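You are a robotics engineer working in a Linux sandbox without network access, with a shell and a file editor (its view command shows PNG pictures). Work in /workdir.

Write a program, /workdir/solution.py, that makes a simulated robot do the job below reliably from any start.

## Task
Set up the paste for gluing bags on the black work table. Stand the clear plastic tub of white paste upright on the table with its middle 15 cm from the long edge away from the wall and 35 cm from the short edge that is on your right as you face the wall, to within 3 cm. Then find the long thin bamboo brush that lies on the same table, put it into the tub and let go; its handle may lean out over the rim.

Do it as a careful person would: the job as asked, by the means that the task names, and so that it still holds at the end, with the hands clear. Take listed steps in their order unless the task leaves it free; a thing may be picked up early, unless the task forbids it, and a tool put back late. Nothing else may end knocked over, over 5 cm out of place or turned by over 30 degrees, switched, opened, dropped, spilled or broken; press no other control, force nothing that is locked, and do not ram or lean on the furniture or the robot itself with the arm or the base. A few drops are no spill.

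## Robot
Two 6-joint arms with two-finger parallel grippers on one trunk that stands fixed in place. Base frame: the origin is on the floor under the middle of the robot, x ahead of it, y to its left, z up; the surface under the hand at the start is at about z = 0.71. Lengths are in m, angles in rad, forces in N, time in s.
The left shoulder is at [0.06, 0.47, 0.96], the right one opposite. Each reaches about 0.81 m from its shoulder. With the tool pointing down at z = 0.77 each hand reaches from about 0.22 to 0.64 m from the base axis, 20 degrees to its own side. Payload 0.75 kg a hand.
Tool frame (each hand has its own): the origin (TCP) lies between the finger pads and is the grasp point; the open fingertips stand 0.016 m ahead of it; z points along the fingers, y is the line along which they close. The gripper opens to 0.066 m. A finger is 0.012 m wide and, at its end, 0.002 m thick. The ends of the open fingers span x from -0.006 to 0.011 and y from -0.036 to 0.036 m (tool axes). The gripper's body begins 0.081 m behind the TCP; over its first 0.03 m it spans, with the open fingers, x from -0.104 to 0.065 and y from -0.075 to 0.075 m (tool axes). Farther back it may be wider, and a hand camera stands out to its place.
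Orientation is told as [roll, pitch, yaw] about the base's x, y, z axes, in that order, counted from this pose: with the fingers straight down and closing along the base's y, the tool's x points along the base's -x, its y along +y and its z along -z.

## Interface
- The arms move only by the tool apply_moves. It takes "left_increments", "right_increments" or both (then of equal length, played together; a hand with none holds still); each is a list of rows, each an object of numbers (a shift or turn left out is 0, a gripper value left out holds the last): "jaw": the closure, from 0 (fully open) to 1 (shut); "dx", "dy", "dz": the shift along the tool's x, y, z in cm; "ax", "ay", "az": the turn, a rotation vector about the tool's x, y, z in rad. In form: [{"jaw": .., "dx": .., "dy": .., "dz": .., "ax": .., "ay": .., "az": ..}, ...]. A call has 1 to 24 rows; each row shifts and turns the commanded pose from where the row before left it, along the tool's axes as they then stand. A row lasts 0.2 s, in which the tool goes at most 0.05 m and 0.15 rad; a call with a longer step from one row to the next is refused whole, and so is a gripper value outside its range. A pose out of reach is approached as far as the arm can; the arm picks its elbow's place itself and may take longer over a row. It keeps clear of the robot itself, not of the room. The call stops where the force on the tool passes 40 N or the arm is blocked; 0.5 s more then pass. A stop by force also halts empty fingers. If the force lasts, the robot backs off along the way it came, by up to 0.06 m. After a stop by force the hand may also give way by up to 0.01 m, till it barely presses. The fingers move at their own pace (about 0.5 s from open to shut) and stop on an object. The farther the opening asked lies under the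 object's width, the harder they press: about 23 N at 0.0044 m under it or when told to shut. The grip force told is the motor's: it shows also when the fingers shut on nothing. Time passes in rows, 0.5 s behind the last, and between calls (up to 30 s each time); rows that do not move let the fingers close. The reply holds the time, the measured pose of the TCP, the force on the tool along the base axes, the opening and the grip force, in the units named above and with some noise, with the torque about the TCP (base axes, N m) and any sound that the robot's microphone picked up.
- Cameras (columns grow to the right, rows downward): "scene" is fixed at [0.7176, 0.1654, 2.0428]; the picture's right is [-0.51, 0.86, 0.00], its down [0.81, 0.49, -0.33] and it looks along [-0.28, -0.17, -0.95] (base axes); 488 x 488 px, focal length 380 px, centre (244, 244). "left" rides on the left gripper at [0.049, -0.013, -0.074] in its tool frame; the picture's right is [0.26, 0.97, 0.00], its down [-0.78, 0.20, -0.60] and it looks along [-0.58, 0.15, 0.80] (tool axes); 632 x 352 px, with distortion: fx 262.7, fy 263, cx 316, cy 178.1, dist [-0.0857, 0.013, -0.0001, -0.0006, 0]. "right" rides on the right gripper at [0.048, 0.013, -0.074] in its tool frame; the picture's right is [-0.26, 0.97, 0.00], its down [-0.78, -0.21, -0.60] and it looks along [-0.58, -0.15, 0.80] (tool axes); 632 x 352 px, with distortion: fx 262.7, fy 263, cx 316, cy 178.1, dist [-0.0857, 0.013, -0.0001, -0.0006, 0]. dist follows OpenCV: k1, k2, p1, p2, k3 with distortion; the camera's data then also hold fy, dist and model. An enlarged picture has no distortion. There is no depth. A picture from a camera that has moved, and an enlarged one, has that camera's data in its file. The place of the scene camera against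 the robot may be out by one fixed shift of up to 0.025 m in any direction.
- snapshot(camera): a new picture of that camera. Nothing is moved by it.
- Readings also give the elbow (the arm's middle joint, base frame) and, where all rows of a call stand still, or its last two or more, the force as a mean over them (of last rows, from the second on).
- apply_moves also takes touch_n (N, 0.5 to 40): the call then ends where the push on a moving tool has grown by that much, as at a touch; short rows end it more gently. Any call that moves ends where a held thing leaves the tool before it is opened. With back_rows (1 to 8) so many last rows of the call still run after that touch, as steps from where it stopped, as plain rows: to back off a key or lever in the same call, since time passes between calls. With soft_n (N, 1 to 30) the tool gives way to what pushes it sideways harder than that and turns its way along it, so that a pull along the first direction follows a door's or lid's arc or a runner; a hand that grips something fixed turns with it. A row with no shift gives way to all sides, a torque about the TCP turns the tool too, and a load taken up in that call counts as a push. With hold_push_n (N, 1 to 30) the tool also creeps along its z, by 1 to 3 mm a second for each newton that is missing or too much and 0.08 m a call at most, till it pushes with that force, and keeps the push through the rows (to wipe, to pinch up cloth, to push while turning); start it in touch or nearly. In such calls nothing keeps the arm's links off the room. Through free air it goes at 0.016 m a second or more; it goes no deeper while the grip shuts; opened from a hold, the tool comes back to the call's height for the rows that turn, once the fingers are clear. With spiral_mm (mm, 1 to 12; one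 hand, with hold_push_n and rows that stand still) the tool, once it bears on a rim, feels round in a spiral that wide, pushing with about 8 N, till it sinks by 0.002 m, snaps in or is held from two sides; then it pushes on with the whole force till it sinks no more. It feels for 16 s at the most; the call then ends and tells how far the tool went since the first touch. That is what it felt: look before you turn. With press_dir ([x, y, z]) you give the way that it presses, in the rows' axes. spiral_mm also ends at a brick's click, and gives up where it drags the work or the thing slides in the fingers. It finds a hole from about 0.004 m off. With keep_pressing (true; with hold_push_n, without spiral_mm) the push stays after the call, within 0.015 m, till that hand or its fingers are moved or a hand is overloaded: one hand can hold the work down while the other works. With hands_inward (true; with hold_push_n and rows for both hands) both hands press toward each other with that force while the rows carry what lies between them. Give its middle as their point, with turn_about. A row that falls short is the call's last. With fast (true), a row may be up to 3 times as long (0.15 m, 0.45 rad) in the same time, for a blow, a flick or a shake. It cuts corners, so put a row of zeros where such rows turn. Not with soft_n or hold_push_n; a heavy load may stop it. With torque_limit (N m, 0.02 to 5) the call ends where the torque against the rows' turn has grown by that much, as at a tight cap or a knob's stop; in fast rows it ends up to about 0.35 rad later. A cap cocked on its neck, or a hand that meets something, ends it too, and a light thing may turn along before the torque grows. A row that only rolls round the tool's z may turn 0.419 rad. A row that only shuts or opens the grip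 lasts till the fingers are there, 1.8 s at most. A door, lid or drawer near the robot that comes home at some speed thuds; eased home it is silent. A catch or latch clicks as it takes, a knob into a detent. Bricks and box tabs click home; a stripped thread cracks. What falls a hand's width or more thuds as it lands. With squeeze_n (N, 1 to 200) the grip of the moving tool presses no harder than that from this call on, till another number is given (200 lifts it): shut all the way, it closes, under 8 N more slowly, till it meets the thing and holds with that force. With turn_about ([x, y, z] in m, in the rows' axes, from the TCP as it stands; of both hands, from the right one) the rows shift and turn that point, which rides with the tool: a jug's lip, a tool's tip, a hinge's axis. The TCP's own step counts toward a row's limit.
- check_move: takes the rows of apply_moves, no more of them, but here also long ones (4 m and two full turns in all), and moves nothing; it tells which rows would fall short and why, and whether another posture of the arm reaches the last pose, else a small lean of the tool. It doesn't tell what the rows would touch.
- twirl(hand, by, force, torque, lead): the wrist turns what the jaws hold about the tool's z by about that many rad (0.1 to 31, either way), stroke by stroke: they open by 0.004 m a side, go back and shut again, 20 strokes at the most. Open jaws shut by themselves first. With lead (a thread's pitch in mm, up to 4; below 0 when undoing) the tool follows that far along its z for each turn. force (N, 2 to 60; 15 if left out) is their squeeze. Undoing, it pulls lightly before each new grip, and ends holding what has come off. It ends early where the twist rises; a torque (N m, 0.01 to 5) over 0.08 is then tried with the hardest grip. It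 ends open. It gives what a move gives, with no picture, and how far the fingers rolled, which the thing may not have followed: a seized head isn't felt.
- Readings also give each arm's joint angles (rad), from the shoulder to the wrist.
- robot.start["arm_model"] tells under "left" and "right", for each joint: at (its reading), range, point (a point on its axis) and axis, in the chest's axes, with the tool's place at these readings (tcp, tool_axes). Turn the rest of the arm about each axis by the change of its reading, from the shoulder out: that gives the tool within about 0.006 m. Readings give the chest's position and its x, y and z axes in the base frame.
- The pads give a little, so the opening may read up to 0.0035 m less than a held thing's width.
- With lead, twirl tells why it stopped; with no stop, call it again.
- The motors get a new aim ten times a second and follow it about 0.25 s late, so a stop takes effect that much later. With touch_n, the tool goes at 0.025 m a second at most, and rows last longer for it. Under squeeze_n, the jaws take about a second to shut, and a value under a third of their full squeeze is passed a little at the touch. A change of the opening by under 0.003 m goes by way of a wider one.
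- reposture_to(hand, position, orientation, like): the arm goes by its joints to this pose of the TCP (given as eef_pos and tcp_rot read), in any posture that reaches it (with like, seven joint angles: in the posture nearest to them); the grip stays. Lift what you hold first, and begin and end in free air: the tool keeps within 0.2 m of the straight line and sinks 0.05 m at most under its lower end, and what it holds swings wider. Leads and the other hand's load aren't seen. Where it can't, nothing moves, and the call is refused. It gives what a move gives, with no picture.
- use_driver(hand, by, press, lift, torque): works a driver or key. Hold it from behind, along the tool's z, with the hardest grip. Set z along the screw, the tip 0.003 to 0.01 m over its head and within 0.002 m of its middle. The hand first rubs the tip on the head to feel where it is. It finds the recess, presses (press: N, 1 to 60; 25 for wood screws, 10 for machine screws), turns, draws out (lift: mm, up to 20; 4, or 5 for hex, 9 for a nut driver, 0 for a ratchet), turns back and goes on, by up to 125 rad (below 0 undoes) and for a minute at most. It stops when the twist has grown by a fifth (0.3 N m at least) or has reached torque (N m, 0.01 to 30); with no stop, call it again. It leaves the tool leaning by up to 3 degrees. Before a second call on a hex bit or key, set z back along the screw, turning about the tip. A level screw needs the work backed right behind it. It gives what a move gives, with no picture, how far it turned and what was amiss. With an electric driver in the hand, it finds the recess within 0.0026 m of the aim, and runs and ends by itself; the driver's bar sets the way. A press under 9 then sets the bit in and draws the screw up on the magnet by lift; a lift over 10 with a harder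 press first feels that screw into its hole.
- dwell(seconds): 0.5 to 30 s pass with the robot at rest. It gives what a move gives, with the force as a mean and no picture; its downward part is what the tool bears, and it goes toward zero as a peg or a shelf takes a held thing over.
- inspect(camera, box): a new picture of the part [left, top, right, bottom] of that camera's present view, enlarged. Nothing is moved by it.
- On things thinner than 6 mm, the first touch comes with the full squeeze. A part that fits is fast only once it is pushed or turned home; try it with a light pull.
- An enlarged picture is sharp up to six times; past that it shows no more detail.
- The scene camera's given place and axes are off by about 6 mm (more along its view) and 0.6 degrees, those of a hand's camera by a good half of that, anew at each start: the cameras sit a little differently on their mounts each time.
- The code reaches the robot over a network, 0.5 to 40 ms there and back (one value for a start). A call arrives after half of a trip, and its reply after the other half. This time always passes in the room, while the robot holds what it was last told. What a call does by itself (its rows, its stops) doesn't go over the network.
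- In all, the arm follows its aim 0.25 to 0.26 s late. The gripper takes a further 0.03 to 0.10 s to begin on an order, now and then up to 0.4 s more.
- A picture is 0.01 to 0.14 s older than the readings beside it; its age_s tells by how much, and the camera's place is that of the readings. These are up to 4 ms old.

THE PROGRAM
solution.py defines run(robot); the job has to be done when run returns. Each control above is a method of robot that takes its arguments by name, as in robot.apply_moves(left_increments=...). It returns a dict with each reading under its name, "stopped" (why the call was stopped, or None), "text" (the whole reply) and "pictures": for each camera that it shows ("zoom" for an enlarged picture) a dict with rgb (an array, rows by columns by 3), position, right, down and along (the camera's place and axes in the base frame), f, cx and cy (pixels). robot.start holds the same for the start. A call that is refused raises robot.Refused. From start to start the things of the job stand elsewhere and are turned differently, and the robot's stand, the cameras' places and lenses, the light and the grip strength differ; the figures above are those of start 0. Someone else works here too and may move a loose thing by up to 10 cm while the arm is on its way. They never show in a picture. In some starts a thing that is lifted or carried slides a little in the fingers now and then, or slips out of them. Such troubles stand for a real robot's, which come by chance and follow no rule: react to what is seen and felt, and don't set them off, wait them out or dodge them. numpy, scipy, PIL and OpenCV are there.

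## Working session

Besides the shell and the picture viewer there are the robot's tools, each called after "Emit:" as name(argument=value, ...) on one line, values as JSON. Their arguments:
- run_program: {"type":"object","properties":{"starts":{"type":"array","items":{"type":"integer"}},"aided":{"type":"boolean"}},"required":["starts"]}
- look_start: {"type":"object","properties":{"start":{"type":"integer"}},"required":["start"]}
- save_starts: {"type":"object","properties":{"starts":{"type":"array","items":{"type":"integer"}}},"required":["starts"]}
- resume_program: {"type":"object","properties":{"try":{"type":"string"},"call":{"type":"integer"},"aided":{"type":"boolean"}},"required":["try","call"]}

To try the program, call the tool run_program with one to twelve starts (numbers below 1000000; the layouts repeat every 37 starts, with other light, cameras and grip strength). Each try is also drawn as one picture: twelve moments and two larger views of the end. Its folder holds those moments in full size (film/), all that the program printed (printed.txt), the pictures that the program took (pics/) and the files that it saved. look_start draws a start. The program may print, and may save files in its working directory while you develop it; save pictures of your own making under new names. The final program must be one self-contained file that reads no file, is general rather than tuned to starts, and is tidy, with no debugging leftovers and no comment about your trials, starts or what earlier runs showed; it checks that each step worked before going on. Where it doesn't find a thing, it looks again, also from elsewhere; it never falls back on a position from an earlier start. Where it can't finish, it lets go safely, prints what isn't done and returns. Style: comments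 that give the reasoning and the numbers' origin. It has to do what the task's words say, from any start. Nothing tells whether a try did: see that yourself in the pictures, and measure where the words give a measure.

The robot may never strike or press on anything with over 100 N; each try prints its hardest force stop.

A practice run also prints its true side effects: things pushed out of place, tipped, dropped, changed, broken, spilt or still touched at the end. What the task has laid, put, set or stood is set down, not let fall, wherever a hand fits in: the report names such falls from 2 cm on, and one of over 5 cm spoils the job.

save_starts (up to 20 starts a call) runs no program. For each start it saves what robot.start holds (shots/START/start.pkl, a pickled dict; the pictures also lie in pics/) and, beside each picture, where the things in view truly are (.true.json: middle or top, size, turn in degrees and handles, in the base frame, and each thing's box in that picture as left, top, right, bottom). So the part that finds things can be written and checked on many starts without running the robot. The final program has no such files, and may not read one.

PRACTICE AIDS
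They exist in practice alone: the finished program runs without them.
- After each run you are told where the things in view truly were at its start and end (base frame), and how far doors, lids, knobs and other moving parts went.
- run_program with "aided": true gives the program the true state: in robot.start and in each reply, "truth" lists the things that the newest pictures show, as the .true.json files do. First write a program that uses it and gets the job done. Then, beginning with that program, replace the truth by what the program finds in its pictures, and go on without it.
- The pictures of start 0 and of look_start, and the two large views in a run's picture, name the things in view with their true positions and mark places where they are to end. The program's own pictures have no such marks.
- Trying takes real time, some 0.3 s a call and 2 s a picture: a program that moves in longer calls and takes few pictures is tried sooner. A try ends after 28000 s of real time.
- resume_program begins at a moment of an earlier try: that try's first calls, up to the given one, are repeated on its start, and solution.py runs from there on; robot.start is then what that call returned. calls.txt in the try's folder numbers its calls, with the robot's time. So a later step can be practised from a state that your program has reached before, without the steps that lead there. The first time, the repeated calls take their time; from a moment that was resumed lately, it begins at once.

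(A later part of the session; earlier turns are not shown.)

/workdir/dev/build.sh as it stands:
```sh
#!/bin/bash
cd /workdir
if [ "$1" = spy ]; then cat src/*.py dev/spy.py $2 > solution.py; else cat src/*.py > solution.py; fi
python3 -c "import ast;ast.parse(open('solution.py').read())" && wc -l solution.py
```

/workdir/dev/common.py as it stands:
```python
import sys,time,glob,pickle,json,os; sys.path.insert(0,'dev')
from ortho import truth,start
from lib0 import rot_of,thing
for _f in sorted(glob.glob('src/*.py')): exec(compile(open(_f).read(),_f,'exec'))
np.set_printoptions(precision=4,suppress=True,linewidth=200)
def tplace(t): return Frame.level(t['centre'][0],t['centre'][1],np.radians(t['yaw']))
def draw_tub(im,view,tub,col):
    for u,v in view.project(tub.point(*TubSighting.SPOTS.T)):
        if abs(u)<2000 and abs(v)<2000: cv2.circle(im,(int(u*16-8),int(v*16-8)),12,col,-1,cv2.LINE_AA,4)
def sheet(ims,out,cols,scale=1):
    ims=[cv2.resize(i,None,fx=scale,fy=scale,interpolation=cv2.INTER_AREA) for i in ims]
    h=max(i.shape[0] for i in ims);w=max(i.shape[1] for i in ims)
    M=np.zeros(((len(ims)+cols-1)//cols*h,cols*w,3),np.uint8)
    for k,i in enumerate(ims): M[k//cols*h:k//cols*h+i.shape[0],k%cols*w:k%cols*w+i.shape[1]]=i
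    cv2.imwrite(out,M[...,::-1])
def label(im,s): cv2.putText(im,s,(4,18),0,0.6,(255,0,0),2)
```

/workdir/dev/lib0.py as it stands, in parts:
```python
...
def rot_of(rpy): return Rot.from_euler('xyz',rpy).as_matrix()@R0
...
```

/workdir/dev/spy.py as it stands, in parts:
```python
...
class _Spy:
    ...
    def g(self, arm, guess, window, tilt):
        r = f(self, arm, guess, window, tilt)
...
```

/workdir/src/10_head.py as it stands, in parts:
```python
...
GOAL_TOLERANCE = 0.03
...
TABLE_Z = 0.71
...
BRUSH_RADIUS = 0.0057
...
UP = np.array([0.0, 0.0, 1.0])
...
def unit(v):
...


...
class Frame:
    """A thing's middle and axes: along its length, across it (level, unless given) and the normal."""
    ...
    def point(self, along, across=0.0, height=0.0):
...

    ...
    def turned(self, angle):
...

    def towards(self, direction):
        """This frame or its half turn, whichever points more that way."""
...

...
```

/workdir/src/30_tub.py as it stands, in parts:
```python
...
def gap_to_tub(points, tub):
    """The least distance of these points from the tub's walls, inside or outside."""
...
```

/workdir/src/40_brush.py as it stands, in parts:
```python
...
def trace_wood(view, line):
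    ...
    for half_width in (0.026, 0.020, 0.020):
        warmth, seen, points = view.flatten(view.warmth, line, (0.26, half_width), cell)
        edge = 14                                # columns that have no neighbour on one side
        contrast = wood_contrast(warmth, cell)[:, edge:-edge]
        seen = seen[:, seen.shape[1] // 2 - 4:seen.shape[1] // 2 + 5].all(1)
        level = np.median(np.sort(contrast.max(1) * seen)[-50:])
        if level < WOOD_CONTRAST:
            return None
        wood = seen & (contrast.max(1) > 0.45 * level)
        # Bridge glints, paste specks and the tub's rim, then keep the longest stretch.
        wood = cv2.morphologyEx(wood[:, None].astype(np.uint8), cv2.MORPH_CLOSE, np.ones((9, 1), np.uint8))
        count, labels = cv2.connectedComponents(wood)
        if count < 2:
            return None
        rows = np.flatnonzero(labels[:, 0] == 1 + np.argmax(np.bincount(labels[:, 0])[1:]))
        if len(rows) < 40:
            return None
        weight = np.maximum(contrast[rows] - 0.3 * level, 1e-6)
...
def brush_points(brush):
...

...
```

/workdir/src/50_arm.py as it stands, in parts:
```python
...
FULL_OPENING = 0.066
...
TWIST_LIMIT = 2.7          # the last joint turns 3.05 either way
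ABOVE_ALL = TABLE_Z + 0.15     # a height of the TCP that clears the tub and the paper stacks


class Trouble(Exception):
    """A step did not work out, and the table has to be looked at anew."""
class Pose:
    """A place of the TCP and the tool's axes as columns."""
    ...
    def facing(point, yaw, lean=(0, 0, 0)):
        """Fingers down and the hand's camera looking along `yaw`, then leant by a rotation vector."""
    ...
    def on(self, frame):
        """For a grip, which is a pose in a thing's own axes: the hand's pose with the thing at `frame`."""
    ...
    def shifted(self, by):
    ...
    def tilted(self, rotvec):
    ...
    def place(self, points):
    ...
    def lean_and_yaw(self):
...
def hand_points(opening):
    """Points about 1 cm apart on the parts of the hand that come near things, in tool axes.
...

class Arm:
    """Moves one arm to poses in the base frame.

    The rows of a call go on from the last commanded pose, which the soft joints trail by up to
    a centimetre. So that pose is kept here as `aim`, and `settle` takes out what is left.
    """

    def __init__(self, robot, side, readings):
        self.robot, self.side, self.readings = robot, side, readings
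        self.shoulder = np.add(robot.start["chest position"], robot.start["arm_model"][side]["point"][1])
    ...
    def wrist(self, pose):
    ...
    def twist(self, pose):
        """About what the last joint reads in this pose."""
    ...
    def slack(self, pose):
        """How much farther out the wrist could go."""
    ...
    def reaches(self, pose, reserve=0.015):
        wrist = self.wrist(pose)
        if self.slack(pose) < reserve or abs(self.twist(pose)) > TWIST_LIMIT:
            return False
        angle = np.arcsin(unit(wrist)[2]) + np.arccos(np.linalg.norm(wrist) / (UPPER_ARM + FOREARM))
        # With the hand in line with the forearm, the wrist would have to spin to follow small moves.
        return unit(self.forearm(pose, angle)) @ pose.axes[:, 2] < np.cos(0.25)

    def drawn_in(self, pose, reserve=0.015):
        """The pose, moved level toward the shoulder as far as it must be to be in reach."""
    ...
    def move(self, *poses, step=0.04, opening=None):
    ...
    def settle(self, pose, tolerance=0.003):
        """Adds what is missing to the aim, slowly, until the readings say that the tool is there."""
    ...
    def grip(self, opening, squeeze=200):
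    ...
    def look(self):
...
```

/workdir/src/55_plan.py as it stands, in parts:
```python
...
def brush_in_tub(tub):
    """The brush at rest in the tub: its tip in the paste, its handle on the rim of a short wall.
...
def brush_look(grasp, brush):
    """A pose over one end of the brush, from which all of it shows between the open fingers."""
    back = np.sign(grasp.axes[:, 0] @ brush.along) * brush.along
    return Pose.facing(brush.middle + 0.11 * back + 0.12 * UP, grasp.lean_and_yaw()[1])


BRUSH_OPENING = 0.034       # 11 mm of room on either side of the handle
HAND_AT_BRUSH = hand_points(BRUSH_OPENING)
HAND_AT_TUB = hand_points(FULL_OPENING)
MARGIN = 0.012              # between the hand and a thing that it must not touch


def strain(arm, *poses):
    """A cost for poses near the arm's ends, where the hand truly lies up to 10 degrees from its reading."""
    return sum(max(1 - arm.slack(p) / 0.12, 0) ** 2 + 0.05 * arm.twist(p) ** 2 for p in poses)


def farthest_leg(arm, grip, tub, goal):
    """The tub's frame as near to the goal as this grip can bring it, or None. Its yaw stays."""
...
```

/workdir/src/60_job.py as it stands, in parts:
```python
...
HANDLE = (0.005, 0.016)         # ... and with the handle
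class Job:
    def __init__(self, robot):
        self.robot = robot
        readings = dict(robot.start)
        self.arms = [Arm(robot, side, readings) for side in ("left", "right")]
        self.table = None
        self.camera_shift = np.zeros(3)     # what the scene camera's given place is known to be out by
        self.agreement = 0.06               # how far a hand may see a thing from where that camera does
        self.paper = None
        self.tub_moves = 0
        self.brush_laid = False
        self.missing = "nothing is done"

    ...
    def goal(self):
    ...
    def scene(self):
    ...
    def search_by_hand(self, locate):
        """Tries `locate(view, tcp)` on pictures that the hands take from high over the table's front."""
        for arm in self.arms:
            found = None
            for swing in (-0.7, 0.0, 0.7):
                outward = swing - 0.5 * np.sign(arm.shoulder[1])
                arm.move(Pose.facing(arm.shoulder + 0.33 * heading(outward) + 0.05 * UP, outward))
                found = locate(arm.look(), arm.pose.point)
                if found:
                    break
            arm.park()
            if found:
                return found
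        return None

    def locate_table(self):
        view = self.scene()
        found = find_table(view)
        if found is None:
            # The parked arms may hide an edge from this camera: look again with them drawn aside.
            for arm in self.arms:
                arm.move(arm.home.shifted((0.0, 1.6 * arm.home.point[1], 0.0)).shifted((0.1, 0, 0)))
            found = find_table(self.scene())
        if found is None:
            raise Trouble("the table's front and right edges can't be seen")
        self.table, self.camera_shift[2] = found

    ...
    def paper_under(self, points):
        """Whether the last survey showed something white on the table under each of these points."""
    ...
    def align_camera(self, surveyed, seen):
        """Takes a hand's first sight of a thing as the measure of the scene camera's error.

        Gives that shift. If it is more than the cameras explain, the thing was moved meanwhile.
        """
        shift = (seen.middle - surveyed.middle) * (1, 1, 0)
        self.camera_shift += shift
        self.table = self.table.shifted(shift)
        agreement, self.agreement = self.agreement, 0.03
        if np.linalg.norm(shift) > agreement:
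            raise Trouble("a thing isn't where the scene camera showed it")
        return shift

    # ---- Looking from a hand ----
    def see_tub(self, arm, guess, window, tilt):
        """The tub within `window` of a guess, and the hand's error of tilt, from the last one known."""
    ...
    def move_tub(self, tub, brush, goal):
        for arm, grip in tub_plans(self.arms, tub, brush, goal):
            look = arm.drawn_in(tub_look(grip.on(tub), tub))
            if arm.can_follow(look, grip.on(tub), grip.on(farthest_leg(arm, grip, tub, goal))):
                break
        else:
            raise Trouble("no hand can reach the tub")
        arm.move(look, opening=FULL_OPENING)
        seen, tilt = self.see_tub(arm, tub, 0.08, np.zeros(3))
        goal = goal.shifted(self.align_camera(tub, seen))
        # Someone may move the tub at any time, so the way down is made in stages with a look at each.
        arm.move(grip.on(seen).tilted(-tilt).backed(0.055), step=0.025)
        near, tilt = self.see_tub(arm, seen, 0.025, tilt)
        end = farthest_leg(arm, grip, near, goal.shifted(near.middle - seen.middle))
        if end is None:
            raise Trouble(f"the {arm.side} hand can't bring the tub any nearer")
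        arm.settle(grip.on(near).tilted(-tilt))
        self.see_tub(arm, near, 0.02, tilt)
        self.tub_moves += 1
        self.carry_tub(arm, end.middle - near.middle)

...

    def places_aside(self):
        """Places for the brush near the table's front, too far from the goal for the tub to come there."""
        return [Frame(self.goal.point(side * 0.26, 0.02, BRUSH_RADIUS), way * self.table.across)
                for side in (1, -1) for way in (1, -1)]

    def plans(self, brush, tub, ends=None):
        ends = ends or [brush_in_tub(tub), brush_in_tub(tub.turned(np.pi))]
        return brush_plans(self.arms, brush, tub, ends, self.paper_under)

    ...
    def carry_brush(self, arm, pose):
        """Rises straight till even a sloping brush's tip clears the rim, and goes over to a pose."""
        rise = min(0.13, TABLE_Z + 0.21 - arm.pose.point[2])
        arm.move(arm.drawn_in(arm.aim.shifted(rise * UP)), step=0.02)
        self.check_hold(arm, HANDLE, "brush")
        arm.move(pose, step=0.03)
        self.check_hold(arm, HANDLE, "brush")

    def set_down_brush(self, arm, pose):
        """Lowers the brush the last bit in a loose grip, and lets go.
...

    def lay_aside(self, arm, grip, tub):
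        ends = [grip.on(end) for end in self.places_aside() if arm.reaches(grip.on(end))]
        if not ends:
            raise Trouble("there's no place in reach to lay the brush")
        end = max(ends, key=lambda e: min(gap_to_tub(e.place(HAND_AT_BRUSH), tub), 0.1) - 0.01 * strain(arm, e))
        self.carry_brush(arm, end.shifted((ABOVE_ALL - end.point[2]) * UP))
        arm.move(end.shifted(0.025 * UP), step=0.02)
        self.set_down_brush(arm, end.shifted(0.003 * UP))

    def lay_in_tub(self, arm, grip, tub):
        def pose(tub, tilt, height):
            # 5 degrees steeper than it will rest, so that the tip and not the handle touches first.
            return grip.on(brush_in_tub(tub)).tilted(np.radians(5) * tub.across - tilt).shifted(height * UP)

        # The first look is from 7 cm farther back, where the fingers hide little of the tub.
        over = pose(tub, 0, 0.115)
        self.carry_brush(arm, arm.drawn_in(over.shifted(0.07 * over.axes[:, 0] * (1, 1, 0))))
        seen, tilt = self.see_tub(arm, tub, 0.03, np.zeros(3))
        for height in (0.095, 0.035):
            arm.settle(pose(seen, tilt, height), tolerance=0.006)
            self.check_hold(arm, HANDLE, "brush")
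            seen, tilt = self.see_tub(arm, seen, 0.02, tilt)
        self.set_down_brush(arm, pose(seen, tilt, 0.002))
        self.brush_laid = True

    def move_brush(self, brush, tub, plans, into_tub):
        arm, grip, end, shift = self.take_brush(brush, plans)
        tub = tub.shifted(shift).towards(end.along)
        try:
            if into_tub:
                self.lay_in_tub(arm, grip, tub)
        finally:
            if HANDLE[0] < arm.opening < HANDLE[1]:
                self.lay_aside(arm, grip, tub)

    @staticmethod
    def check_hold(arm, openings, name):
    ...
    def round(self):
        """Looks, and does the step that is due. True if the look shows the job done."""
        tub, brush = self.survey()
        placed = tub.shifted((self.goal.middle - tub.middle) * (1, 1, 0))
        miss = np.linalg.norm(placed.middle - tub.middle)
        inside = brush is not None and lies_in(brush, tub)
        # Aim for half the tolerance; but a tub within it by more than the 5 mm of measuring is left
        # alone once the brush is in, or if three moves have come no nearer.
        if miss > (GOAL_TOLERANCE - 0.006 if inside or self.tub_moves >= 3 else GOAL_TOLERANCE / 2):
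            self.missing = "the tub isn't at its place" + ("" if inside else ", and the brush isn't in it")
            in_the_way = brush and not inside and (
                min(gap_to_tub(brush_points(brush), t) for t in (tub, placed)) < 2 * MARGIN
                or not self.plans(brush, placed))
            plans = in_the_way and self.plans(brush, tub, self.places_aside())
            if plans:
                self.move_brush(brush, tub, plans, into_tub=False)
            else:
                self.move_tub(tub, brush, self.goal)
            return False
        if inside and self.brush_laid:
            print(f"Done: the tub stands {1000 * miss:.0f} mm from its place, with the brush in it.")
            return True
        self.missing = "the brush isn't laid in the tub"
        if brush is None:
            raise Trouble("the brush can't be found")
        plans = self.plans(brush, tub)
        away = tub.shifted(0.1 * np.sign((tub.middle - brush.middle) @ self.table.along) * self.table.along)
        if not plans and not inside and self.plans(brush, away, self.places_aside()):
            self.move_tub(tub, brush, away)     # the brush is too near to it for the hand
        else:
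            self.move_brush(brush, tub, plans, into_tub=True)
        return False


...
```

View /workdir/dev/m1.png

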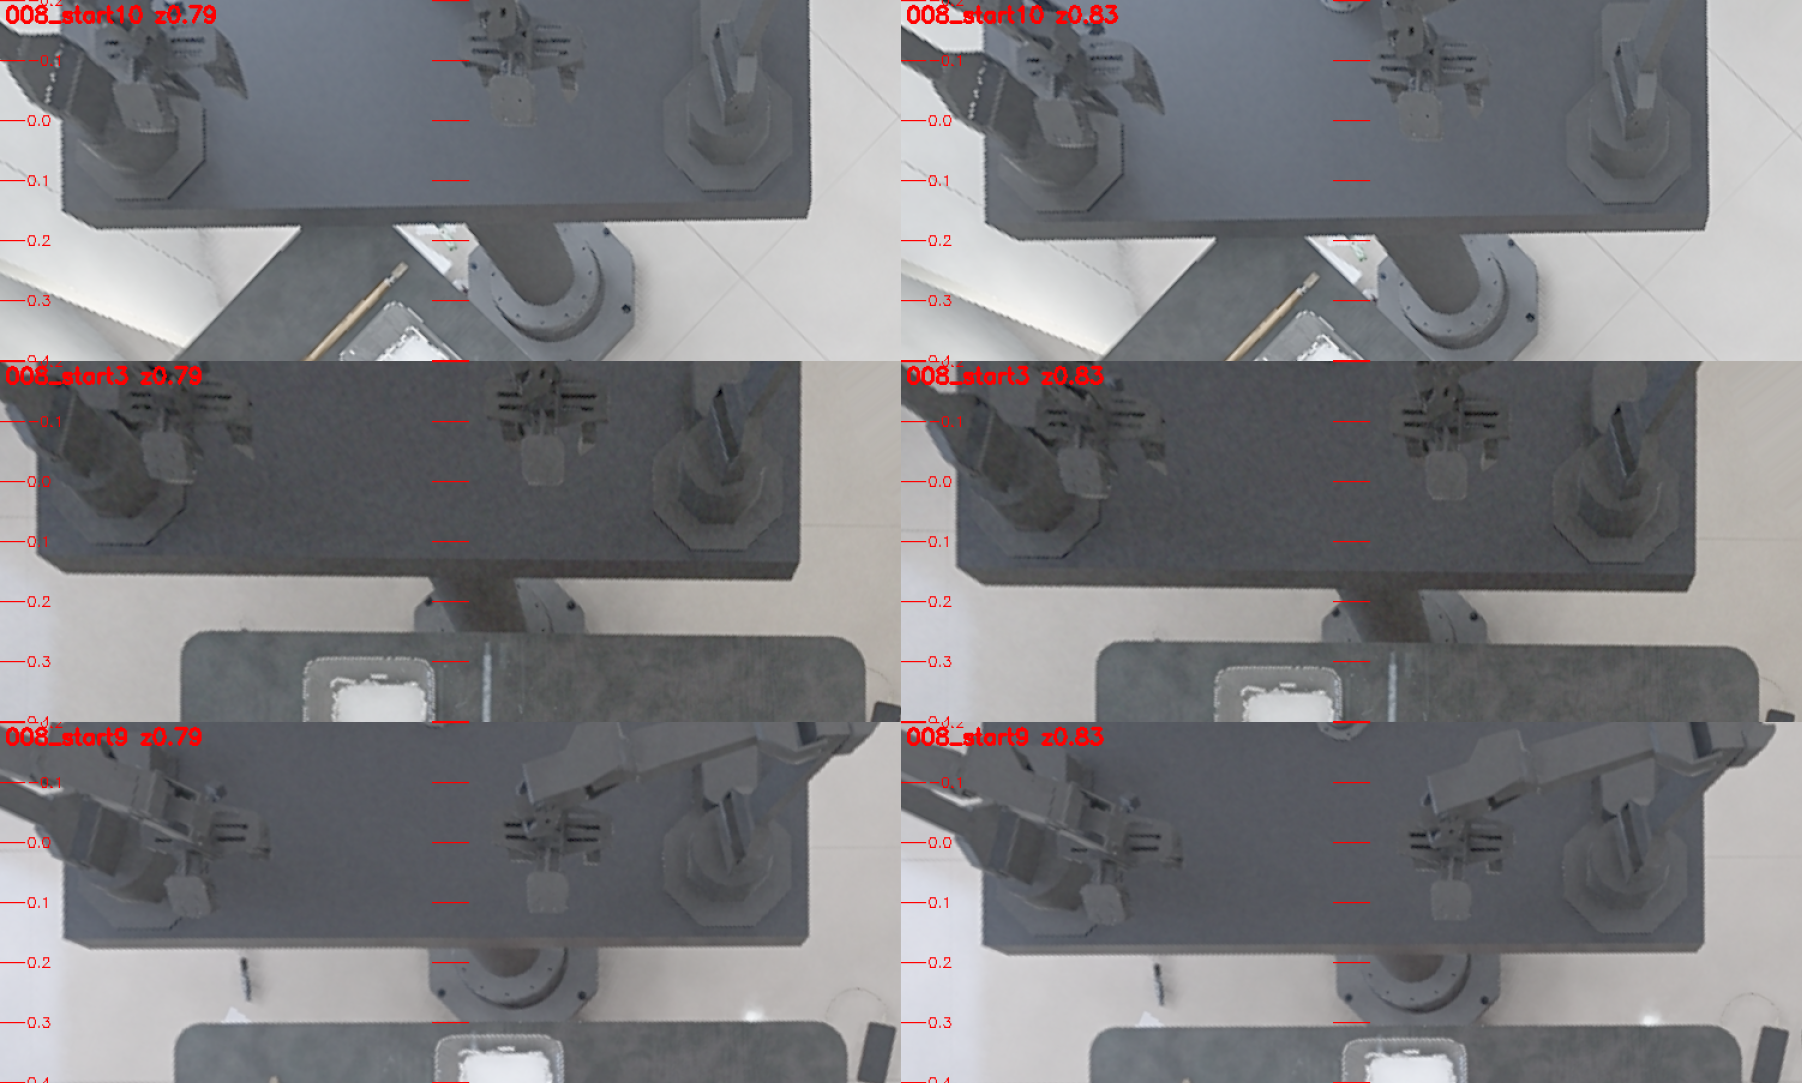

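```bash
cd /workdir && cat > dev/slides.py <<'E'
exec(open('dev/common.py').read())
for d in sorted(glob.glob(f'runs/{sys.argv[1]}_start*'),key=lambda s:int(s.split('start')[1])):
    L=pickle.load(open(d+'/log.pkl','rb'))
    cur=None;out=[]
    for c,(n,kw,r) in enumerate(L):
        if n!='apply_moves': continue
        h='left' if 'left_increments' in kw else 'right'
        o=r[h+'_opening']; T={t['name']:t for t in r.get('truth',[]) or []}
        P=Pose(r[h+'_eef_pos'],rot_of(r[h+'_tcp_rot']))
        if o<0.016:
            nm='bamboo paste brush' if o>0.0068 else 'clear paste tub'
            if nm in T:
                t=T[nm]; loc=(np.array(t['centre'])-P.point)@P.axes*1000
                out.append(f"{nm[0]}{c}:{loc[0]:.0f},{loc[1]:.0f},{loc[2]:.0f}/o{o*1000:.0f}"+(f"/t{t['tilt']}" if nm[0]=='c' else '')+(' STOP' if r['stopped'] else ''))
        elif out and out[-1]!='\n   ': out.append('\n   ')
    print(d,'\n    '+' '.join(out).rstrip())
E
python3 dev/slides.py 008 | cut -c1-260 | head -70; python3 - <<'E'
import json,glob
for s in range(37):
    j=json.load(open(glob.glob(f'/workdir/shots/{s}/pics/*scene*.true.json')[0]))
    j=j if isinstance(j,list) else j.get('things',j)
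    T={t['name']:t for t in j}
    print(s,[(n[:6],T[n]['centre'][:2],round(T[n]['yaw'])) for n in ('clear paste tub','bamboo paste brush') if n in T], [(t['centre'][:2],round(t['yaw'])) for t in j if 'work table' in t['name']])
E
```

```text
runs/008_start0 
    c15:-9,-77,55/o6/t0 c16:-8,-73,59/o5/t4 c17:-9,-73,60/o5/t5 c18:-5,-81,58/o5/t4 c19:-4,-81,57/o5/t4 c20:-5,-81,57/o5/t3 c21:-4,-81,56/o5/t2 c22:-4,-81,56/o5/t2 c23:-4,-82,55/o5/t1 
    b41:-7,-0,9/o9 b42:-8,1,9/o9 b43:-7,-1,6/o9 b45:-5,-3,7/o9 b46:-5,-2,7/o9 b48:-4,-4,7/o9 b49:-5,-4,7/o9 b51:-5,-3,7/o9 b52:-6,-4,9/o9 b53:-5,-3,9/o9 b54:-8,-5,5/o10
runs/008_start1 
    c15:12,-78,64/o5/t0 c16:12,-75,66/o4/t3 c17:12,-74,67/o4/t5 c18:12,-74,67/o4/t4 c19:11,-75,67/o4/t3 c20:12,-75,68/o4/t3 c21:12,-76,67/o4/t3 c22:12,-76,66/o4/t2 c23:12,-77,65/o4/t1 c24:13,-77,65/o4/t1 
    c39:2,80,37/o6/t1 c40:3,78,42/o4/t4 c41:4,77,42/o4/t6 c42:4,77,43/o4/t6 c43:5,76,43/o4/t5 c44:5,75,43/o4/t6 c45:5,75,42/o4/t4 c46:3,77,41/o4/t3 c47:3,77,38/o5/t2 c48:3,79,37/o6/t1 
    c63:10,-78,64/o5/t1 c64:11,-75,66/o4/t3 c65:11,-74,67/o4/t5 c66:11,-75,67/o4/t4 c67:11,-75,67/o4/t3 c68:11,-75,68/o4/t3 c69:12,-75,66/o4/t3 c70:11,-76,65/o4/t2 c71:12,-76,65/o4/t2 c72:12,-76,65/o4/t2
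runs/008_start2 
    c16:-7,81,55/o5/t0 c17:-8,80,57/o4/t3 c18:-7,79,59/o4/t4 c19:-7,79,58/o4/t3 c20:-9,76,60/o4/t3 c21:-9,75,60/o4/t3 c22:-9,73,60/o4/t3 c23:-10,75,58/o4/t1 c24:-10,77,56/o5/t0 
    b42:-13,3,10/o8 b43:-12,4,10/o8 b44:-18,-0,8/o8 b46:-19,1,8/o8 b47:-18,1,8/o8 b49:-18,-0,8/o8 b50:-17,0,8/o8 b52:-18,-0,8/o9 b53:-18,-0,8/o9 b54:-18,0,8/o9
runs/008_start3 
    c15:1,79,59/o5/t1 c16:0,77,62/o5/t4 c17:0,76,63/o4/t6 c18:-0,76,63/o4/t5 c19:0,75,64/o4/t4 c20:0,75,64/o4/t4 c21:0,74,64/o4/t5 c22:0,75,64/o4/t5 c23:0,75,64/o4/t5 c24:1,76,63/o5/t3 c25:0,79,59/o6/t1 
    b43:13,0,11/o9 b44:13,0,11/o9 b45:12,-1,9/o9 b47:13,-1,9/o9 b48:13,1,10/o9 b49:13,2,10/o9 b50:13,1,10/o9 b51:12,2,10/o9 
    b69:17,1,12/o9 b70:16,1,12/o9 b71:16,-0,10/o9 b73:15,-1,10/o9 b74:16,1,11/o9 b75:16,2,11/o9 b76:16,2,12/o9 b77:16,1,11/o9 b78:16,2,11/o9 
    b109:19,2,11/o9 b110:19,1,11/o9 b111:19,-1,10/o9 b113:19,-0,10/o9 b114:19,1,11/o9 b115:19,1,11/o9 b116:19,1,10/o9 b117:20,1,11/o9 b118:19,2,11/o9 
    b135:16,2,12/o9 b136:15,0,11/o9 b137:15,-0,11/o9 b139:15,-0,10/o9 b140:15,1,12/o9 b141:16,1,12/o9 b142:16,2,12/o9 b143:16,2,12/o9 
    b161:17,2,9/o9 b162:17,0,9/o9 b163:17,-1,8/o9 b165:17,-0,8/o9 b166:17,1,9/o9 b167:17,1,9/o9 b168:18,1,9/o9 b169:17,2,9/o9 b170:17,2,9/o9
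runs/008_start4 
    c17:-2,-77,59/o5/t0 c18:-2,-74,62/o5/t3 c19:-2,-74,61/o5/t3 c20:-1,-78,60/o5/t3 c21:-0,-77,59/o5/t3 c22:-1,-78,59/o5/t2 c23:-0,-77,59/o5/t2 c24:0,-78,58/o5/t1 c25:0,-78,58/o5/t1 
    b43:-14,2,9/o8 b44:-15,2,9/o8 b45:-16,-1,5/o8 b47:-15,-2,5/o8 b48:-14,-2,6/o8 b50:-14,-2,5/o8 b51:-15,-2,6/o8 b53:-14,-2,5/o9 b54:-14,-3,6/o9 b55:-15,-3,3/o10
runs/008_start5 
    c29:6,-83,54/o5/t0 c30:8,-80,57/o4/t3 c31:8,-79,57/o4/t3 c32:8,-75,58/o4/t4 c33:8,-74,58/o4/t4 c34:9,-75,57/o4/t3 c35:9,-76,56/o4/t2 c36:9,-77,55/o5/t2 c37:8,-78,54/o5/t1 
    b55:6,2,10/o9 b56:5,1,10/o9 b57:4,0,10/o9 b59:4,-0,10/o9 b60:7,2,10/o9 b61:6,2,10/o9 b62:7,2,11/o9 b63:7,2,10/o9 b64:6,2,11/o9 
    b81:8,1,12/o9 b82:7,1,12/o9 b83:5,0,12/o9 b85:6,0,13/o9 b86:7,2,12/o9 b87:8,2,12/o9 b88:8,2,13/o9 b89:8,2,13/o9 b90:8,2,13/o9 
    b108:7,2,11/o9 b109:7,2,10/o9 b110:4,0,11/o9 b112:4,1,11/o9 b113:7,2,11/o9 b114:6,2,11/o9 b115:7,2,11/o9 b116:6,2,11/o9 b117:6,2,11/o9 
    b135:9,2,10/o9 b136:9,2,10/o9 b137:6,0,10/o9 b139:6,1,10/o9 b140:8,1,11/o9 b141:8,2,10/o9 b142:8,2,10/o9 b143:8,2,10/o9 b144:8,2,11/o9 b145:8,2,10/o9 
    b163:7,2,10/o9 b164:7,2,10/o9 b165:5,1,10/o9 b167:5,0,11/o9 b168:7,2,11/o9 b169:7,2,10/o9 b170:7,2,11/o9 b171:7,2,11/o9 b172:7,3,11/o9
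runs/008_start6 
    c16:-12,-77,52/o5/t1 c17:-12,-76,54/o4/t3 c18:-12,-76,54/o4/t2 c19:-9,-76,52/o4/t2 c20:-9,-77,52/o4/t2 c21:-9,-77,53/o4/t2 c22:-9,-77,52/o4/t2 
    b39:-9,-1,10/o8 b40:-10,-1,10/o8 b41:-11,-3,6/o8 b43:-10,-2,6/o8 b44:-10,-1,6/o8 b46:-10,-2,5/o8 b47:-9,0,10/o8 b48:-9,-2,10/o8 b49:-9,-1,10/o9 b50:-9,-1,10/o9 
    b68:-7,-0,7/o8 b69:-7,1,8/o8 b70:-7,-1,6/o8 b72:-7,-0,5/o8 b73:-6,-1,6/o8 b75:-6,-1,6/o8 b76:-6,-1,6/o8 b78:-7,-2,6/o9 b79:-6,-2,5/o9 b80:-7,-1,6/o9
runs/008_start7 
    c17:-0,81,59/o6/t0 c18:-1,80,59/o6/t2 c19:-1,77,63/o5/t5 c20:-1,76,64/o5/t5 c21:-1,77,64/o5/t4 c22:3,74,62/o4/t2 c23:3,74,62/o4/t4 c24:3,74,62/o4/t4 c25:3,74,60/o5/t3 c26:1,76,57/o6/t2 
    b44:-13,-1,9/o8 b45:-16,0,19/o8 b46:-16,-1,19/o8 b48:-17,-2,19/o8 b49:-17,-2,20/o8 b51:-16,-2,19/o8 b52:-17,-2,19/o8 b54:-16,-2,19/o9 b55:-17,-2,14/o9 b56:-17,-2,13/o9 b57:-16,-2,14/o9
runs/008_start8 
    c15:-2,-74,59/o6/t1 c16:-1,-72,62/o5/t4 c17:-2,-71,63/o5/t5 c18:-2,-71,64/o5/t4 c19:-2,-72,64/o5/t4 c20:-2,-73,63/o5/t3 c21:-2,-73,61/o5/t2 c22:-2,-75,59/o6/t1 
    b53:-16,-0,10/o9 b54:-16,1,10/o9 b55:-17,-3,9/o9 b57:-17,-3,9/o9 b58:-17,-3,8/o9 b60:-17,-3,8/o9 b61:-16,1,10/o9 b62:-16,-1,10/o9 b63:-16,-1,10/o9 b64:-15,-1,11/o9 b65:-16,-1,10/o9 
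    b83:-16,-0,8/o9 b84:-15,1,8/o9 b85:-17,-1,6/o9 b87:-17,-2,6/o9 b88:-17,-2,6/o9 b90:-17,-3,6/o9 b91:-16,-2,6/o9 b93:-17,-2,6/o9 b94:-16,-2,6/o9 b95:-16,-3,6/o9
runs/008_start9 
    c15:-10,80,49/o6/t1 c16:-10,79,51/o5/t4 c17:-9,78,53/o4/t5 c18:-9,78,52/o4/t5 c19:-11,75,54/o4/t4 c20:-11,75,53/o4/t4 c21:-12,74,54/o4/t3 c22:-12,77,51/o5/t2 c23:-13,78,48/o6/t1 
    b41:-11,-0,8/o8 b42:-10,2,7/o8 b43:-10,-4,5/o8 b45:-9,-4,5/o8 b46:-8,-3,5/o8 b48:-8,-4,5/o8 b49:-8,-5,6/o8 b51:-8,-4,5/o9 b52:-7,-5,6/o10 b53:-7,-6,6/o9
runs/008_start10 
    c28:-2,-55,41/o2/t1 c29:-2,-55,41/o2/t1 c30:-2,-55,41/o2/t1 c31:-2,-55,46/o2/t2 c32:-2,-55,46/o2/t1 c33:-1,-55,47/o2/t2 c34:-2,-54,47/o2/t2 c35:-2,-55,46/o2/t3 c36:-1,-56,45/o2/t3 
    b54:11,-0,10/o8 b55:9,-0,9/o8 b56:14,4,12/o8 b58:13,4,12/o8 b59:15,-3,11/o8 b60:11,-3,7/o9 b61:10,-2,6/o11 b62:11,-4,9/o9
runs/008_start12 
    c15:-4,75,54/o4/t1 c16:-3,74,55/o4/t3 c17:-4,73,55/o4/t4 c18:-4,73,56/o4/t3 c19:-5,78,55/o4/t1 c20:-5,78,54/o4/t1 c21:-5,77,55/o4/t1 c22:-5,78,55/o4/t1 c23:-5,79,55/o4/t1 
    b41:-11,-1,8/o8 b42:-11,-1,7/o8 b43:-11,-0,5/o8 b45:-9,-0,5/o8 b46:-9,-1,5/o8 b48:-9,-1,5/o8 b49:-9,-2,6/o8 b51:-9,-1,6/o9 b52:-9,-2,6/o9 b53:-10,-2,6/o9Traceback (most recent call last):
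  File "<stdin>", line 6, in <module>
KeyError: 'centre'
```

```bash
cd /workdir && python3 - <<'E'
import re
def sub(path, old, new):
    s=open(path).read(); assert s.count(old)==1,(path,old,s.count(old)); open(path,'w').write(s.replace(old,new))
# trace threshold
sub('src/40_brush.py',"        wood = seen & (contrast.max(1) > 0.45 * level)\n","        wood = seen & (contrast.max(1) > 0.3 * level)      # through the tub's wall it has 0.4 of its contrast\n")
# bench
sub('src/50_arm.py',"ABOVE_ALL = TABLE_Z + 0.15     # a height of the TCP that clears the tub and the paper stacks\n",
"""BENCH_FRONT = 0.175        # the robot's own bench, 0.83 high, may overhang a corner of the table
ABOVE_ALL = 0.88           # a height of the TCP that clears that bench, the tub and the paper stacks
""")
sub('src/50_arm.py',"""        wrist = self.wrist(pose)
        if self.slack(pose) < reserve or abs(self.twist(pose)) > TWIST_LIMIT:
            return False
""","""        wrist = self.wrist(pose)
        if self.slack(pose) < reserve or abs(self.twist(pose)) > TWIST_LIMIT or meets_bench(pose):
            return False
""")
sub('src/50_arm.py',"""class Arm:
""","""BRUSH_OPENING = 0.034       # 11 mm of room on either side of the handle
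HAND_AT_BRUSH = hand_points(BRUSH_OPENING)
HAND_AT_TUB = hand_points(FULL_OPENING)
MARGIN = 0.012              # between the hand and a thing that it must not touch


def meets_bench(pose):
    return pose.point[2] < ABOVE_ALL and pose.place(HAND_AT_TUB)[:, 0].min() < BENCH_FRONT + MARGIN


class Arm:
""")
sub('src/55_plan.py',"""BRUSH_OPENING = 0.034       # 11 mm of room on either side of the handle
HAND_AT_BRUSH = hand_points(BRUSH_OPENING)
HAND_AT_TUB = hand_points(FULL_OPENING)
MARGIN = 0.012              # between the hand and a thing that it must not touch


""","")
sub('src/55_plan.py',"""    return Pose.facing(brush.middle + 0.11 * back + 0.12 * UP, grasp.lean_and_yaw()[1])
""","""    look = Pose.facing(brush.middle + 0.11 * back + 0.12 * UP, grasp.lean_and_yaw()[1])
    return look.shifted(0.06 * UP) if meets_bench(look) else look
""")
J='src/60_job.py'
sub(J,"""        self.paper = None
""","""        self.paper = None
        self.found_by_hand = []
""")
sub(J,"""            if found:
                return found
        return None
""","""            if found:
                self.found_by_hand.append(found)
                return found
        return None
""")
sub(J,"""        Gives that shift. If it is more than the cameras explain, the thing was moved meanwhile.
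        \"\"\"
        shift = (seen.middle - surveyed.middle) * (1, 1, 0)
        self.camera_shift += shift
        self.table = self.table.shifted(shift)
        agreement, self.agreement = self.agreement, 0.03
        if np.linalg.norm(shift) > agreement:
            raise Trouble("a thing isn't where the scene camera showed it")
        return shift
""","""        Gives that shift. If it is more than the cameras explain, the thing was moved meanwhile;
        but what shows again after a new survey is the camera's error after all.
        \"\"\"
        shift = (seen.middle - surveyed.middle) * (1, 1, 0) * (surveyed not in self.found_by_hand)
        if np.linalg.norm(shift) > self.agreement:
            self.agreement = np.inf
            raise Trouble("a thing isn't where the scene camera showed it")
        self.agreement = 0.03
        self.camera_shift += shift
        self.table = self.table.shifted(shift)
        return shift
""")
sub(J,"""        self.see_tub(arm, near, 0.02, tilt)
        self.tub_moves""","""        self.see_tub(arm, near, 0.035, tilt)        # so little of it shows that this is only good to 3 cm
        self.tub_moves""")
sub(J,'''    def places_aside(self):
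        """Places for the brush near the table's front, too far from the goal for the tub to come there."""
        return [Frame(self.goal.point(side * 0.26, 0.02, BRUSH_RADIUS), way * self.table.across)
                for side in (1, -1) for way in (1, -1)]
''','''    def gap_to_way(self, brush, tub):
        """How near the tub comes to the brush on its way to the goal."""
        way = (self.goal.middle - tub.middle) * (1, 1, 0)
        return min(gap_to_tub(brush_points(brush), tub.shifted(share * way)) for share in np.linspace(0, 1, 8))

    def places_aside(self, tub):
        """Places for the brush on the bare table beside the goal, with room for the hand to take it again."""
        places = [Frame(self.goal.point(along, across, BRUSH_RADIUS), way * self.table.across)
                  for along, across, way in product((0.21, 0.26, -0.21, -0.26), (0.03, 0.08), (1, -1))]
        return [place for place in places
                if self.gap_to_way(place, tub) > 0.07 and not self.paper_under(brush_points(place)).any()
                and brush_points(place)[:, 0].min() > BENCH_FRONT + 0.04]

    def in_the_way(self, brush, tub, placed):
        """Whether the tub, if it lands a little off, might meet the brush or keep the hand from it."""
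        nearer = placed.shifted(GOAL_TOLERANCE / 2 * unit((brush.middle - placed.middle) * (1, 1, 0)))
        return self.gap_to_way(brush, tub) < 2 * MARGIN or not self.plans(brush, nearer)
''')
sub(J,"""        ends = ends or [brush_in_tub(tub), brush_in_tub(tub.turned(np.pi))]
""","""        if ends is None:
            ends = [brush_in_tub(tub), brush_in_tub(tub.turned(np.pi))]
""")
sub(J,"""        rise = min(0.13, TABLE_Z + 0.21 - arm.pose.point[2])
        arm.move(arm.drawn_in(arm.aim.shifted(rise * UP)), step=0.02)
""","""        rise = max(ABOVE_ALL + 0.01 - arm.pose.point[2], 0)
        arm.move(arm.drawn_in(arm.aim.shifted(rise * UP)), step=0.02)
""")
sub(J,'''        """Rises straight till even a sloping brush's tip clears the rim, and goes over to a pose."""''','''        """Rises straight till even a sloping brush's tip clears everything, and goes over to a pose."""''')
sub(J,'''    def lay_aside(self, arm, grip, tub):
        ends = [grip.on(end) for end in self.places_aside() if arm.reaches(grip.on(end))]
        if not ends:
            raise Trouble("there's no place in reach to lay the brush")
        end = max(ends, key=lambda e: min(gap_to_tub(e.place(HAND_AT_BRUSH), tub), 0.1) - 0.01 * strain(arm, e))
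        self.carry_brush(arm, end.shifted((ABOVE_ALL - end.point[2]) * UP))
''','''    def lay_aside(self, arm, grip, tub, taken_at):
        """Lays the brush at the handiest free place, or else back where it was."""
        ends = [grip.on(end) for end in self.places_aside(tub) if arm.reaches(grip.on(end))]
        end = max(ends, default=taken_at,
                  key=lambda e: min(gap_to_tub(e.place(HAND_AT_BRUSH), tub), 0.1) - 0.01 * strain(arm, e))
        self.carry_brush(arm, arm.drawn_in(end.shifted((ABOVE_ALL - end.point[2]) * UP)))
''')
sub(J,'''        def pose(tub, tilt, height):
            # 5 degrees steeper than it will rest, so that the tip and not the handle touches first.
            return grip.on(brush_in_tub(tub)).tilted(np.radians(5) * tub.across - tilt).shifted(height * UP)

        # The first look is from 7 cm farther back, where the fingers hide little of the tub.
        over = pose(tub, 0, 0.115)
        self.carry_brush(arm, arm.drawn_in(over.shifted(0.07 * over.axes[:, 0] * (1, 1, 0))))
        seen, tilt = self.see_tub(arm, tub, 0.03, np.zeros(3))
        for height in (0.095, 0.035):
            arm.settle(pose(seen, tilt, height), tolerance=0.006)
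            self.check_hold(arm, HANDLE, "brush")
            seen, tilt = self.see_tub(arm, seen, 0.02, tilt)
        self.set_down_brush(arm, pose(seen, tilt, 0.002))
''','''        def pose(tub, tilt, height):
            # 5 degrees steeper than it will rest, so that the tip and not the handle touches first.
            rest = grip.on(brush_in_tub(tub)).tilted(np.radians(5) * tub.across - tilt)
            # On a way down that slants by 18 degrees the tub's near end stays in view beyond the fingers.
            return rest.shifted(height * (UP + np.tan(np.radians(18)) * tub.along))

        self.carry_brush(arm, arm.drawn_in(pose(tub, 0, 0.12)))
        seen, tilt = self.see_tub(arm, tub, 0.035, np.zeros(3))
        arm.move(pose(seen, tilt, 0.10), pose(seen, tilt, 0.04), step=0.015)    # the tip passes the rim at 0.07
        self.check_hold(arm, HANDLE, "brush")
        seen, tilt = self.see_tub(arm, seen, 0.025, tilt)
        self.set_down_brush(arm, pose(seen, tilt, 0.002))
''')
sub(J,"""        tub = tub.shifted(shift).towards(end.along)
""","""        tub, taken_at = tub.shifted(shift).towards(end.along), arm.pose
""")
sub(J,"self.lay_aside(arm, grip, tub)\n\n    @static","self.lay_aside(arm, grip, tub, taken_at)\n\n    @static")
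sub(J,"""            in_the_way = brush and not inside and (
                min(gap_to_tub(brush_points(brush), t) for t in (tub, placed)) < 2 * MARGIN
                or not self.plans(brush, placed))
            plans = in_the_way and self.plans(brush, tub, self.places_aside())
""","""            in_the_way = brush and not inside and self.in_the_way(brush, tub, placed)
            plans = in_the_way and self.plans(brush, tub, self.places_aside(tub))
""")
sub(J,"self.plans(brush, away, self.places_aside())","self.plans(brush, away, self.places_aside(away))")
sub(J,"""        view = self.scene()
        self.paper = view""","""        view = self.scene()
        self.paper = view""")
E
cat dev/t_plan.py; ls dev
```

```text
exec(open('dev/common.py').read())
class R:
    pass
for i in range(37):
    s=start(i);T=truth(i);tb=T['black work table'];r=R();r.start=s
    j=Job(r);j.table=Frame.level(*tb['top'][:2],np.radians(tb['yaw']))
    C=pickle.load(open('dev/tables.pkl','rb'));m,yaw,dz=C[i]
    v=View(s['pictures']['scene']).moved(np.r_[(j.table.middle-m)[:2],dz]);j.paper=v,whiteness(v,j.table,TABLE_HALF)
    tub=tplace(T['clear paste tub']);b=T['bamboo paste brush'];brush=Frame(b['centre'],heading(np.radians(b['yaw'])))
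    t0=time.time()
    P=tub_plans(j.arms,tub,brush,j.goal)
    a,g=P[0];e=farthest_leg(a,g,tub,j.goal)
    out=f"{i:2d} {a.side[0]} wall {(g.on(tub).point-tub.middle)[:2].round(2)} slack {a.slack(g.on(tub)):.3f} {a.slack(g.on(e)):.3f} tw {a.twist(g.on(tub)):.1f} {a.twist(g.on(e)):.1f} left {np.linalg.norm(e.middle-j.goal.middle):.3f} |"
    placed=tub.shifted(j.goal.middle-tub.middle)
    P=j.plans(brush,placed)
    if not P: out+=' ASIDE';P=j.plans(brush,tub,j.places_aside())
    if P:
        a,tk,ly,end=P[0];l,y=tk.lean_and_yaw()
        out+=f" {a.side[0]} yaw{np.degrees(y):4.0f} sh {(tk.point+tk.axes[:,2]*0.0103)[0]:.2f} p{-np.degrees(l[1]):3.0f} r{np.degrees(l[0]):3.0f} slack {a.slack(tk.on(brush)):.3f} {a.slack(brush_look(tk.on(brush),brush)):.3f} {a.slack(ly.on(end)):.3f} tw {a.twist(tk.on(brush)):.1f} {a.twist(ly.on(end)):.1f} end{np.degrees(end.yaw):4.0f} n{len(P)}"
    print(out,round(time.time()-t0,1))
build.sh
common.py
e1.py
e2.py
e3.py
geo.py
lib0.py
m1.png
m2.png
mont.py
ortho.py
q.py
show.py
slides.py
spy.py
t_brush.py
t_look.py
t_plan.py
t_table.py
t_tub.py
t_tubh.py
tab.py
tables.pkl
```

```bash
cd /workdir && python3 - <<'E'
s=open('dev/t_plan.py').read()
s=s.replace("""    P=j.plans(brush,placed)
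    if not P: out+=' ASIDE';P=j.plans(brush,tub,j.places_aside())
""","""    P=j.plans(brush,placed);out+=f" y{np.degrees(tub.yaw):.0f} gap {j.gap_to_way(brush,tub):.3f} A{len(j.places_aside(tub))}/{len(j.places_aside(placed))}"
    if j.in_the_way(brush,tub,placed):
        P=j.plans(brush,tub,j.places_aside(tub));out+=f' ASIDE {len(P)} {P[0][3].middle[:2].round(2)} {len(j.plans(P[0][3],placed))}'
""")
s=s.replace("""f"{i:2d} {a.side[0]} wall {(g.on(tub).point-tub.middle)[:2].round(2)} slack {a.slack(g.on(tub)):.3f} {a.slack(g.on(e)):.3f} tw {a.twist(g.on(tub)):.1f} {a.twist(g.on(e)):.1f} left""","""f"{i:2d} {a.side[0]} left""")
open('dev/t_plan.py','w').write(s)
E
python3 dev/t_plan.py; cat dev/t_brush.py | head -30
```

```text
 0 l left 0.000 | y-90 gap 0.189 A6/6 r yaw   0 sh 0.01 p 10 r  0 slack 0.145 0.089 0.140 tw -2.6 0.8 end  90 n75 0.1
 1 l left 0.000 | y-90 gap 0.056 A8/12 ASIDE 82 [ 0.47 -0.31] 58 r yaw   0 sh 0.04 p 10 r  0 slack 0.115 0.205 0.140 tw -0.7 -0.4 end   0 n82 0.2
 2 r left 0.000 | y-90 gap 0.126 A4/8 r yaw 180 sh 0.01 p 10 r  0 slack 0.128 0.271 0.100 tw -0.3 0.7 end -90 n30 0.1
 3 r left 0.000 | y-90 gap 0.069 A6/6 r yaw  -0 sh 0.01 p 10 r-10 slack 0.072 0.048 0.105 tw 1.5 0.7 end  90 n50 0.1
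 4 l left 0.000 | y-90 gap 0.060 A6/10 r yaw 180 sh 0.01 p 10 r  0 slack 0.134 0.145 0.100 tw 1.5 0.7 end -90 n84 0.1
 5 l left 0.000 | y-90 gap 0.162 A6/10 r yaw   0 sh 0.01 p 10 r  0 slack 0.139 0.247 0.067 tw 0.0 0.7 end  90 n44 0.1
 6 l left 0.000 | y-90 gap 0.082 A8/8 r yaw   0 sh 0.01 p 10 r  0 slack 0.027 0.041 0.105 tw 1.5 0.7 end  90 n44 0.1
 7 r left 0.000 | y-90 gap 0.045 A8/8 r yaw 180 sh 0.01 p  0 r  0 slack 0.153 0.169 0.156 tw -1.5 0.9 end -90 n84 0.2
 8 r left 0.000 | y-90 gap 0.077 A8/8 r yaw 180 sh 0.01 p 10 r  0 slack 0.140 0.261 0.100 tw -0.6 0.7 end -90 n44 0.1
 9 r left 0.000 | y-90 gap 0.078 A8/8 r yaw 180 sh 0.01 p 10 r-10 slack 0.080 0.217 0.099 tw -0.1 0.9 end -90 n18 0.1
10 l left 0.000 | y-135 gap 0.091 A2/2 r yaw  -0 sh 0.01 p 10 r-10 slack 0.206 0.217 0.061 tw 1.6 -0.1 end  45 n39 0.1
11 l left 0.000 | y-90 gap 0.160 A8/8 r yaw  -0 sh 0.04 p 10 r-10 slack 0.053 0.053 0.090 tw 1.3 0.7 end  90 n52 0.1
12 r left 0.000 | y-90 gap 0.133 A4/4 r yaw 180 sh 0.01 p 10 r  0 slack 0.091 0.228 0.100 tw -0.3 0.7 end -90 n42 0.1
13 l left 0.000 | y-90 gap 0.170 A8/12 r yaw   0 sh 0.01 p 10 r  0 slack 0.116 0.204 0.105 tw -0.6 0.7 end  90 n75 0.2
14 r left 0.000 | y-90 gap 0.225 A8/8 r yaw   0 sh 0.01 p  0 r  0 slack 0.133 0.269 0.077 tw 0.3 0.7 end  90 n44 0.2
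15 r left 0.000 | y-90 gap 0.188 A8/12 r yaw 180 sh 0.01 p 10 r  0 slack 0.063 0.203 0.067 tw -0.2 0.8 end -90 n39 0.1
16 l left 0.000 | y-90 gap 0.173 A4/8 r yaw 180 sh 0.01 p 10 r  0 slack 0.154 0.297 0.067 tw -0.2 0.8 end -90 n45 0.2
17 l left 0.000 | y-90 gap 0.083 A8/8 r yaw  -0 sh 0.01 p 10 r-10 slack 0.068 0.035 0.106 tw 1.6 0.7 end  90 n54 0.1
18 r left 0.000 | y-90 gap 0.092 A8/12 r yaw   0 sh 0.01 p 10 r  0 slack 0.053 0.048 0.105 tw -1.7 0.7 end  90 n62 0.1
19 l left 0.000 | y-90 gap 0.227 A8/8 r yaw 180 sh 0.01 p 10 r  0 slack 0.107 0.253 0.066 tw -0.1 0.8 end -90 n45 0.1
20 r left 0.000 | y-90 gap 0.133 A4/4 r yaw   0 sh 0.01 p  0 r  0 slack 0.207 0.268 0.114 tw -0.7 0.8 end  90 n72 0.2
21 r left 0.000 | y-90 gap 0.185 A8/10 r yaw   0 sh 0.01 p 10 r  0 slack 0.135 0.238 0.104 tw 0.3 0.9 end  90 n47 0.2
22 r left 0.000 | y-90 gap 0.216 A8/12 r yaw 180 sh 0.01 p 10 r  0 slack 0.126 0.265 0.101 tw 0.3 0.7 end -90 n55 0.3
23 l left 0.000 | y-90 gap 0.044 A4/6 r yaw 180 sh 0.01 p 10 r  0 slack 0.113 0.192 0.136 tw -0.9 0.8 end -90 n88 0.2
24 l left 0.000 | y-90 gap 0.134 A8/8 r yaw 180 sh 0.01 p 10 r 10 slack 0.064 0.087 0.101 tw 1.1 0.7 end -90 n56 0.1
25 r left 0.000 | y-90 gap 0.107 A8/10 r yaw  -0 sh -0.01 p 10 r-10 slack 0.112 0.125 0.120 tw 1.1 0.8 end  90 n66 0.1
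26 r left 0.000 | y-90 gap 0.142 A8/8 r yaw  -0 sh 0.04 p 10 r-10 slack 0.049 0.051 0.090 tw 1.2 0.7 end  90 n50 0.1
27 l left 0.000 | y-90 gap 0.082 A8/8 r yaw 180 sh 0.01 p  0 r  0 slack 0.058 0.156 0.087 tw -0.4 0.7 end -90 n19 0.1
28 l left 0.000 | y-90 gap 0.144 A4/8 r yaw 180 sh 0.01 p  0 r  0 slack 0.191 0.293 0.122 tw -0.6 0.8 end -90 n85 0.2
29 l left 0.000 | y-90 gap 0.120 A4/8 r yaw 180 sh 0.01 p 10 r  0 slack 0.157 0.295 0.101 tw -0.3 0.7 end -90 n29 0.1
30 r left 0.000 | y-90 gap 0.102 A8/8 r yaw  -0 sh 0.01 p 10 r-10 slack 0.071 0.063 0.104 tw 1.3 0.9 end  90 n52 0.1
31 r left 0.000 | y-90 gap 0.169 A4/6 r yaw   0 sh 0.01 p  0 r  0 slack 0.128 0.267 0.077 tw -0.1 0.7 end  90 n41 0.1
32 l left 0.019 | y-90 gap 0.118 A6/10 r yaw  -0 sh 0.01 p 10 r-10 slack 0.164 0.219 0.104 tw 0.8 0.9 end  90 n74 0.3
33 l left 0.000 | y-90 gap 0.141 A8/8 r yaw 180 sh 0.01 p 10 r  0 slack 0.076 0.025 0.063 tw -2.0 0.7 end -90 n78 0.2
34 l left 0.000 | y-90 gap 0.103 A8/8 r yaw   0 sh 0.01 p 10 r  0 slack 0.182 0.289 0.105 tw -0.5 0.7 end  90 n29 0.2
35 r left 0.000 | y-90 gap 0.143 A8/8 r yaw   0 sh -0.01 p 10 r  0 slack 0.173 0.269 0.154 tw -0.0 0.8 end  90 n37 0.2
36 r left 0.000 | y-90 gap 0.100 A8/10 r yaw 180 sh 0.01 p 10 r  0 slack 0.139 0.281 0.136 tw -0.3 0.8 end -90 n31 0.1
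exec(open('dev/common.py').read())
C=pickle.load(open('dev/tables.pkl','rb'))
for i in range(40):
    s=start(i);T=truth(i);tb=T['black work table']
    m,yaw,dz=C[i];P=Place(*m[:2],yaw)
    v=View(s['pictures']['scene']).moved(shift=dz*UP)
    t=time.time()
    l=search_wood(v,P.shifted(UP*BRUSH_RADIUS),(0.62,0.39),np.radians(np.arange(0,180,4)),0.004)
    t=time.time()-t
    if l is None: print(i,None);continue
    r=trace_wood(v,l)
    if r is None: print(i,'notrace');continue
    ends,te=r; ev=head_evidence(v,ends)
    if ev[0]>ev[1]: ends=ends[::-1]
    b=Place.through(ends[0]+unit(ends[1]-ends[0])*BRUSH_HALF,ends[1]-ends[0])
    TP=Place(*tb['top'][:2],np.radians(tb['yaw'])); br=T['bamboo paste brush']
    e=P.local(b.middle)-TP.local(br['centre'])
    print(i,(e*1000).round(0),round(np.degrees(wrap(b.yaw-P.yaw-np.radians(br['yaw']-tb['yaw']))),1),'len',round(np.linalg.norm(ends[1]-ends[0])*1000),te,np.round(sorted(ev),2),round(t,1))
```

```bash
cd /workdir && dev/build.sh spy
```

```text
1313 solution.py
```

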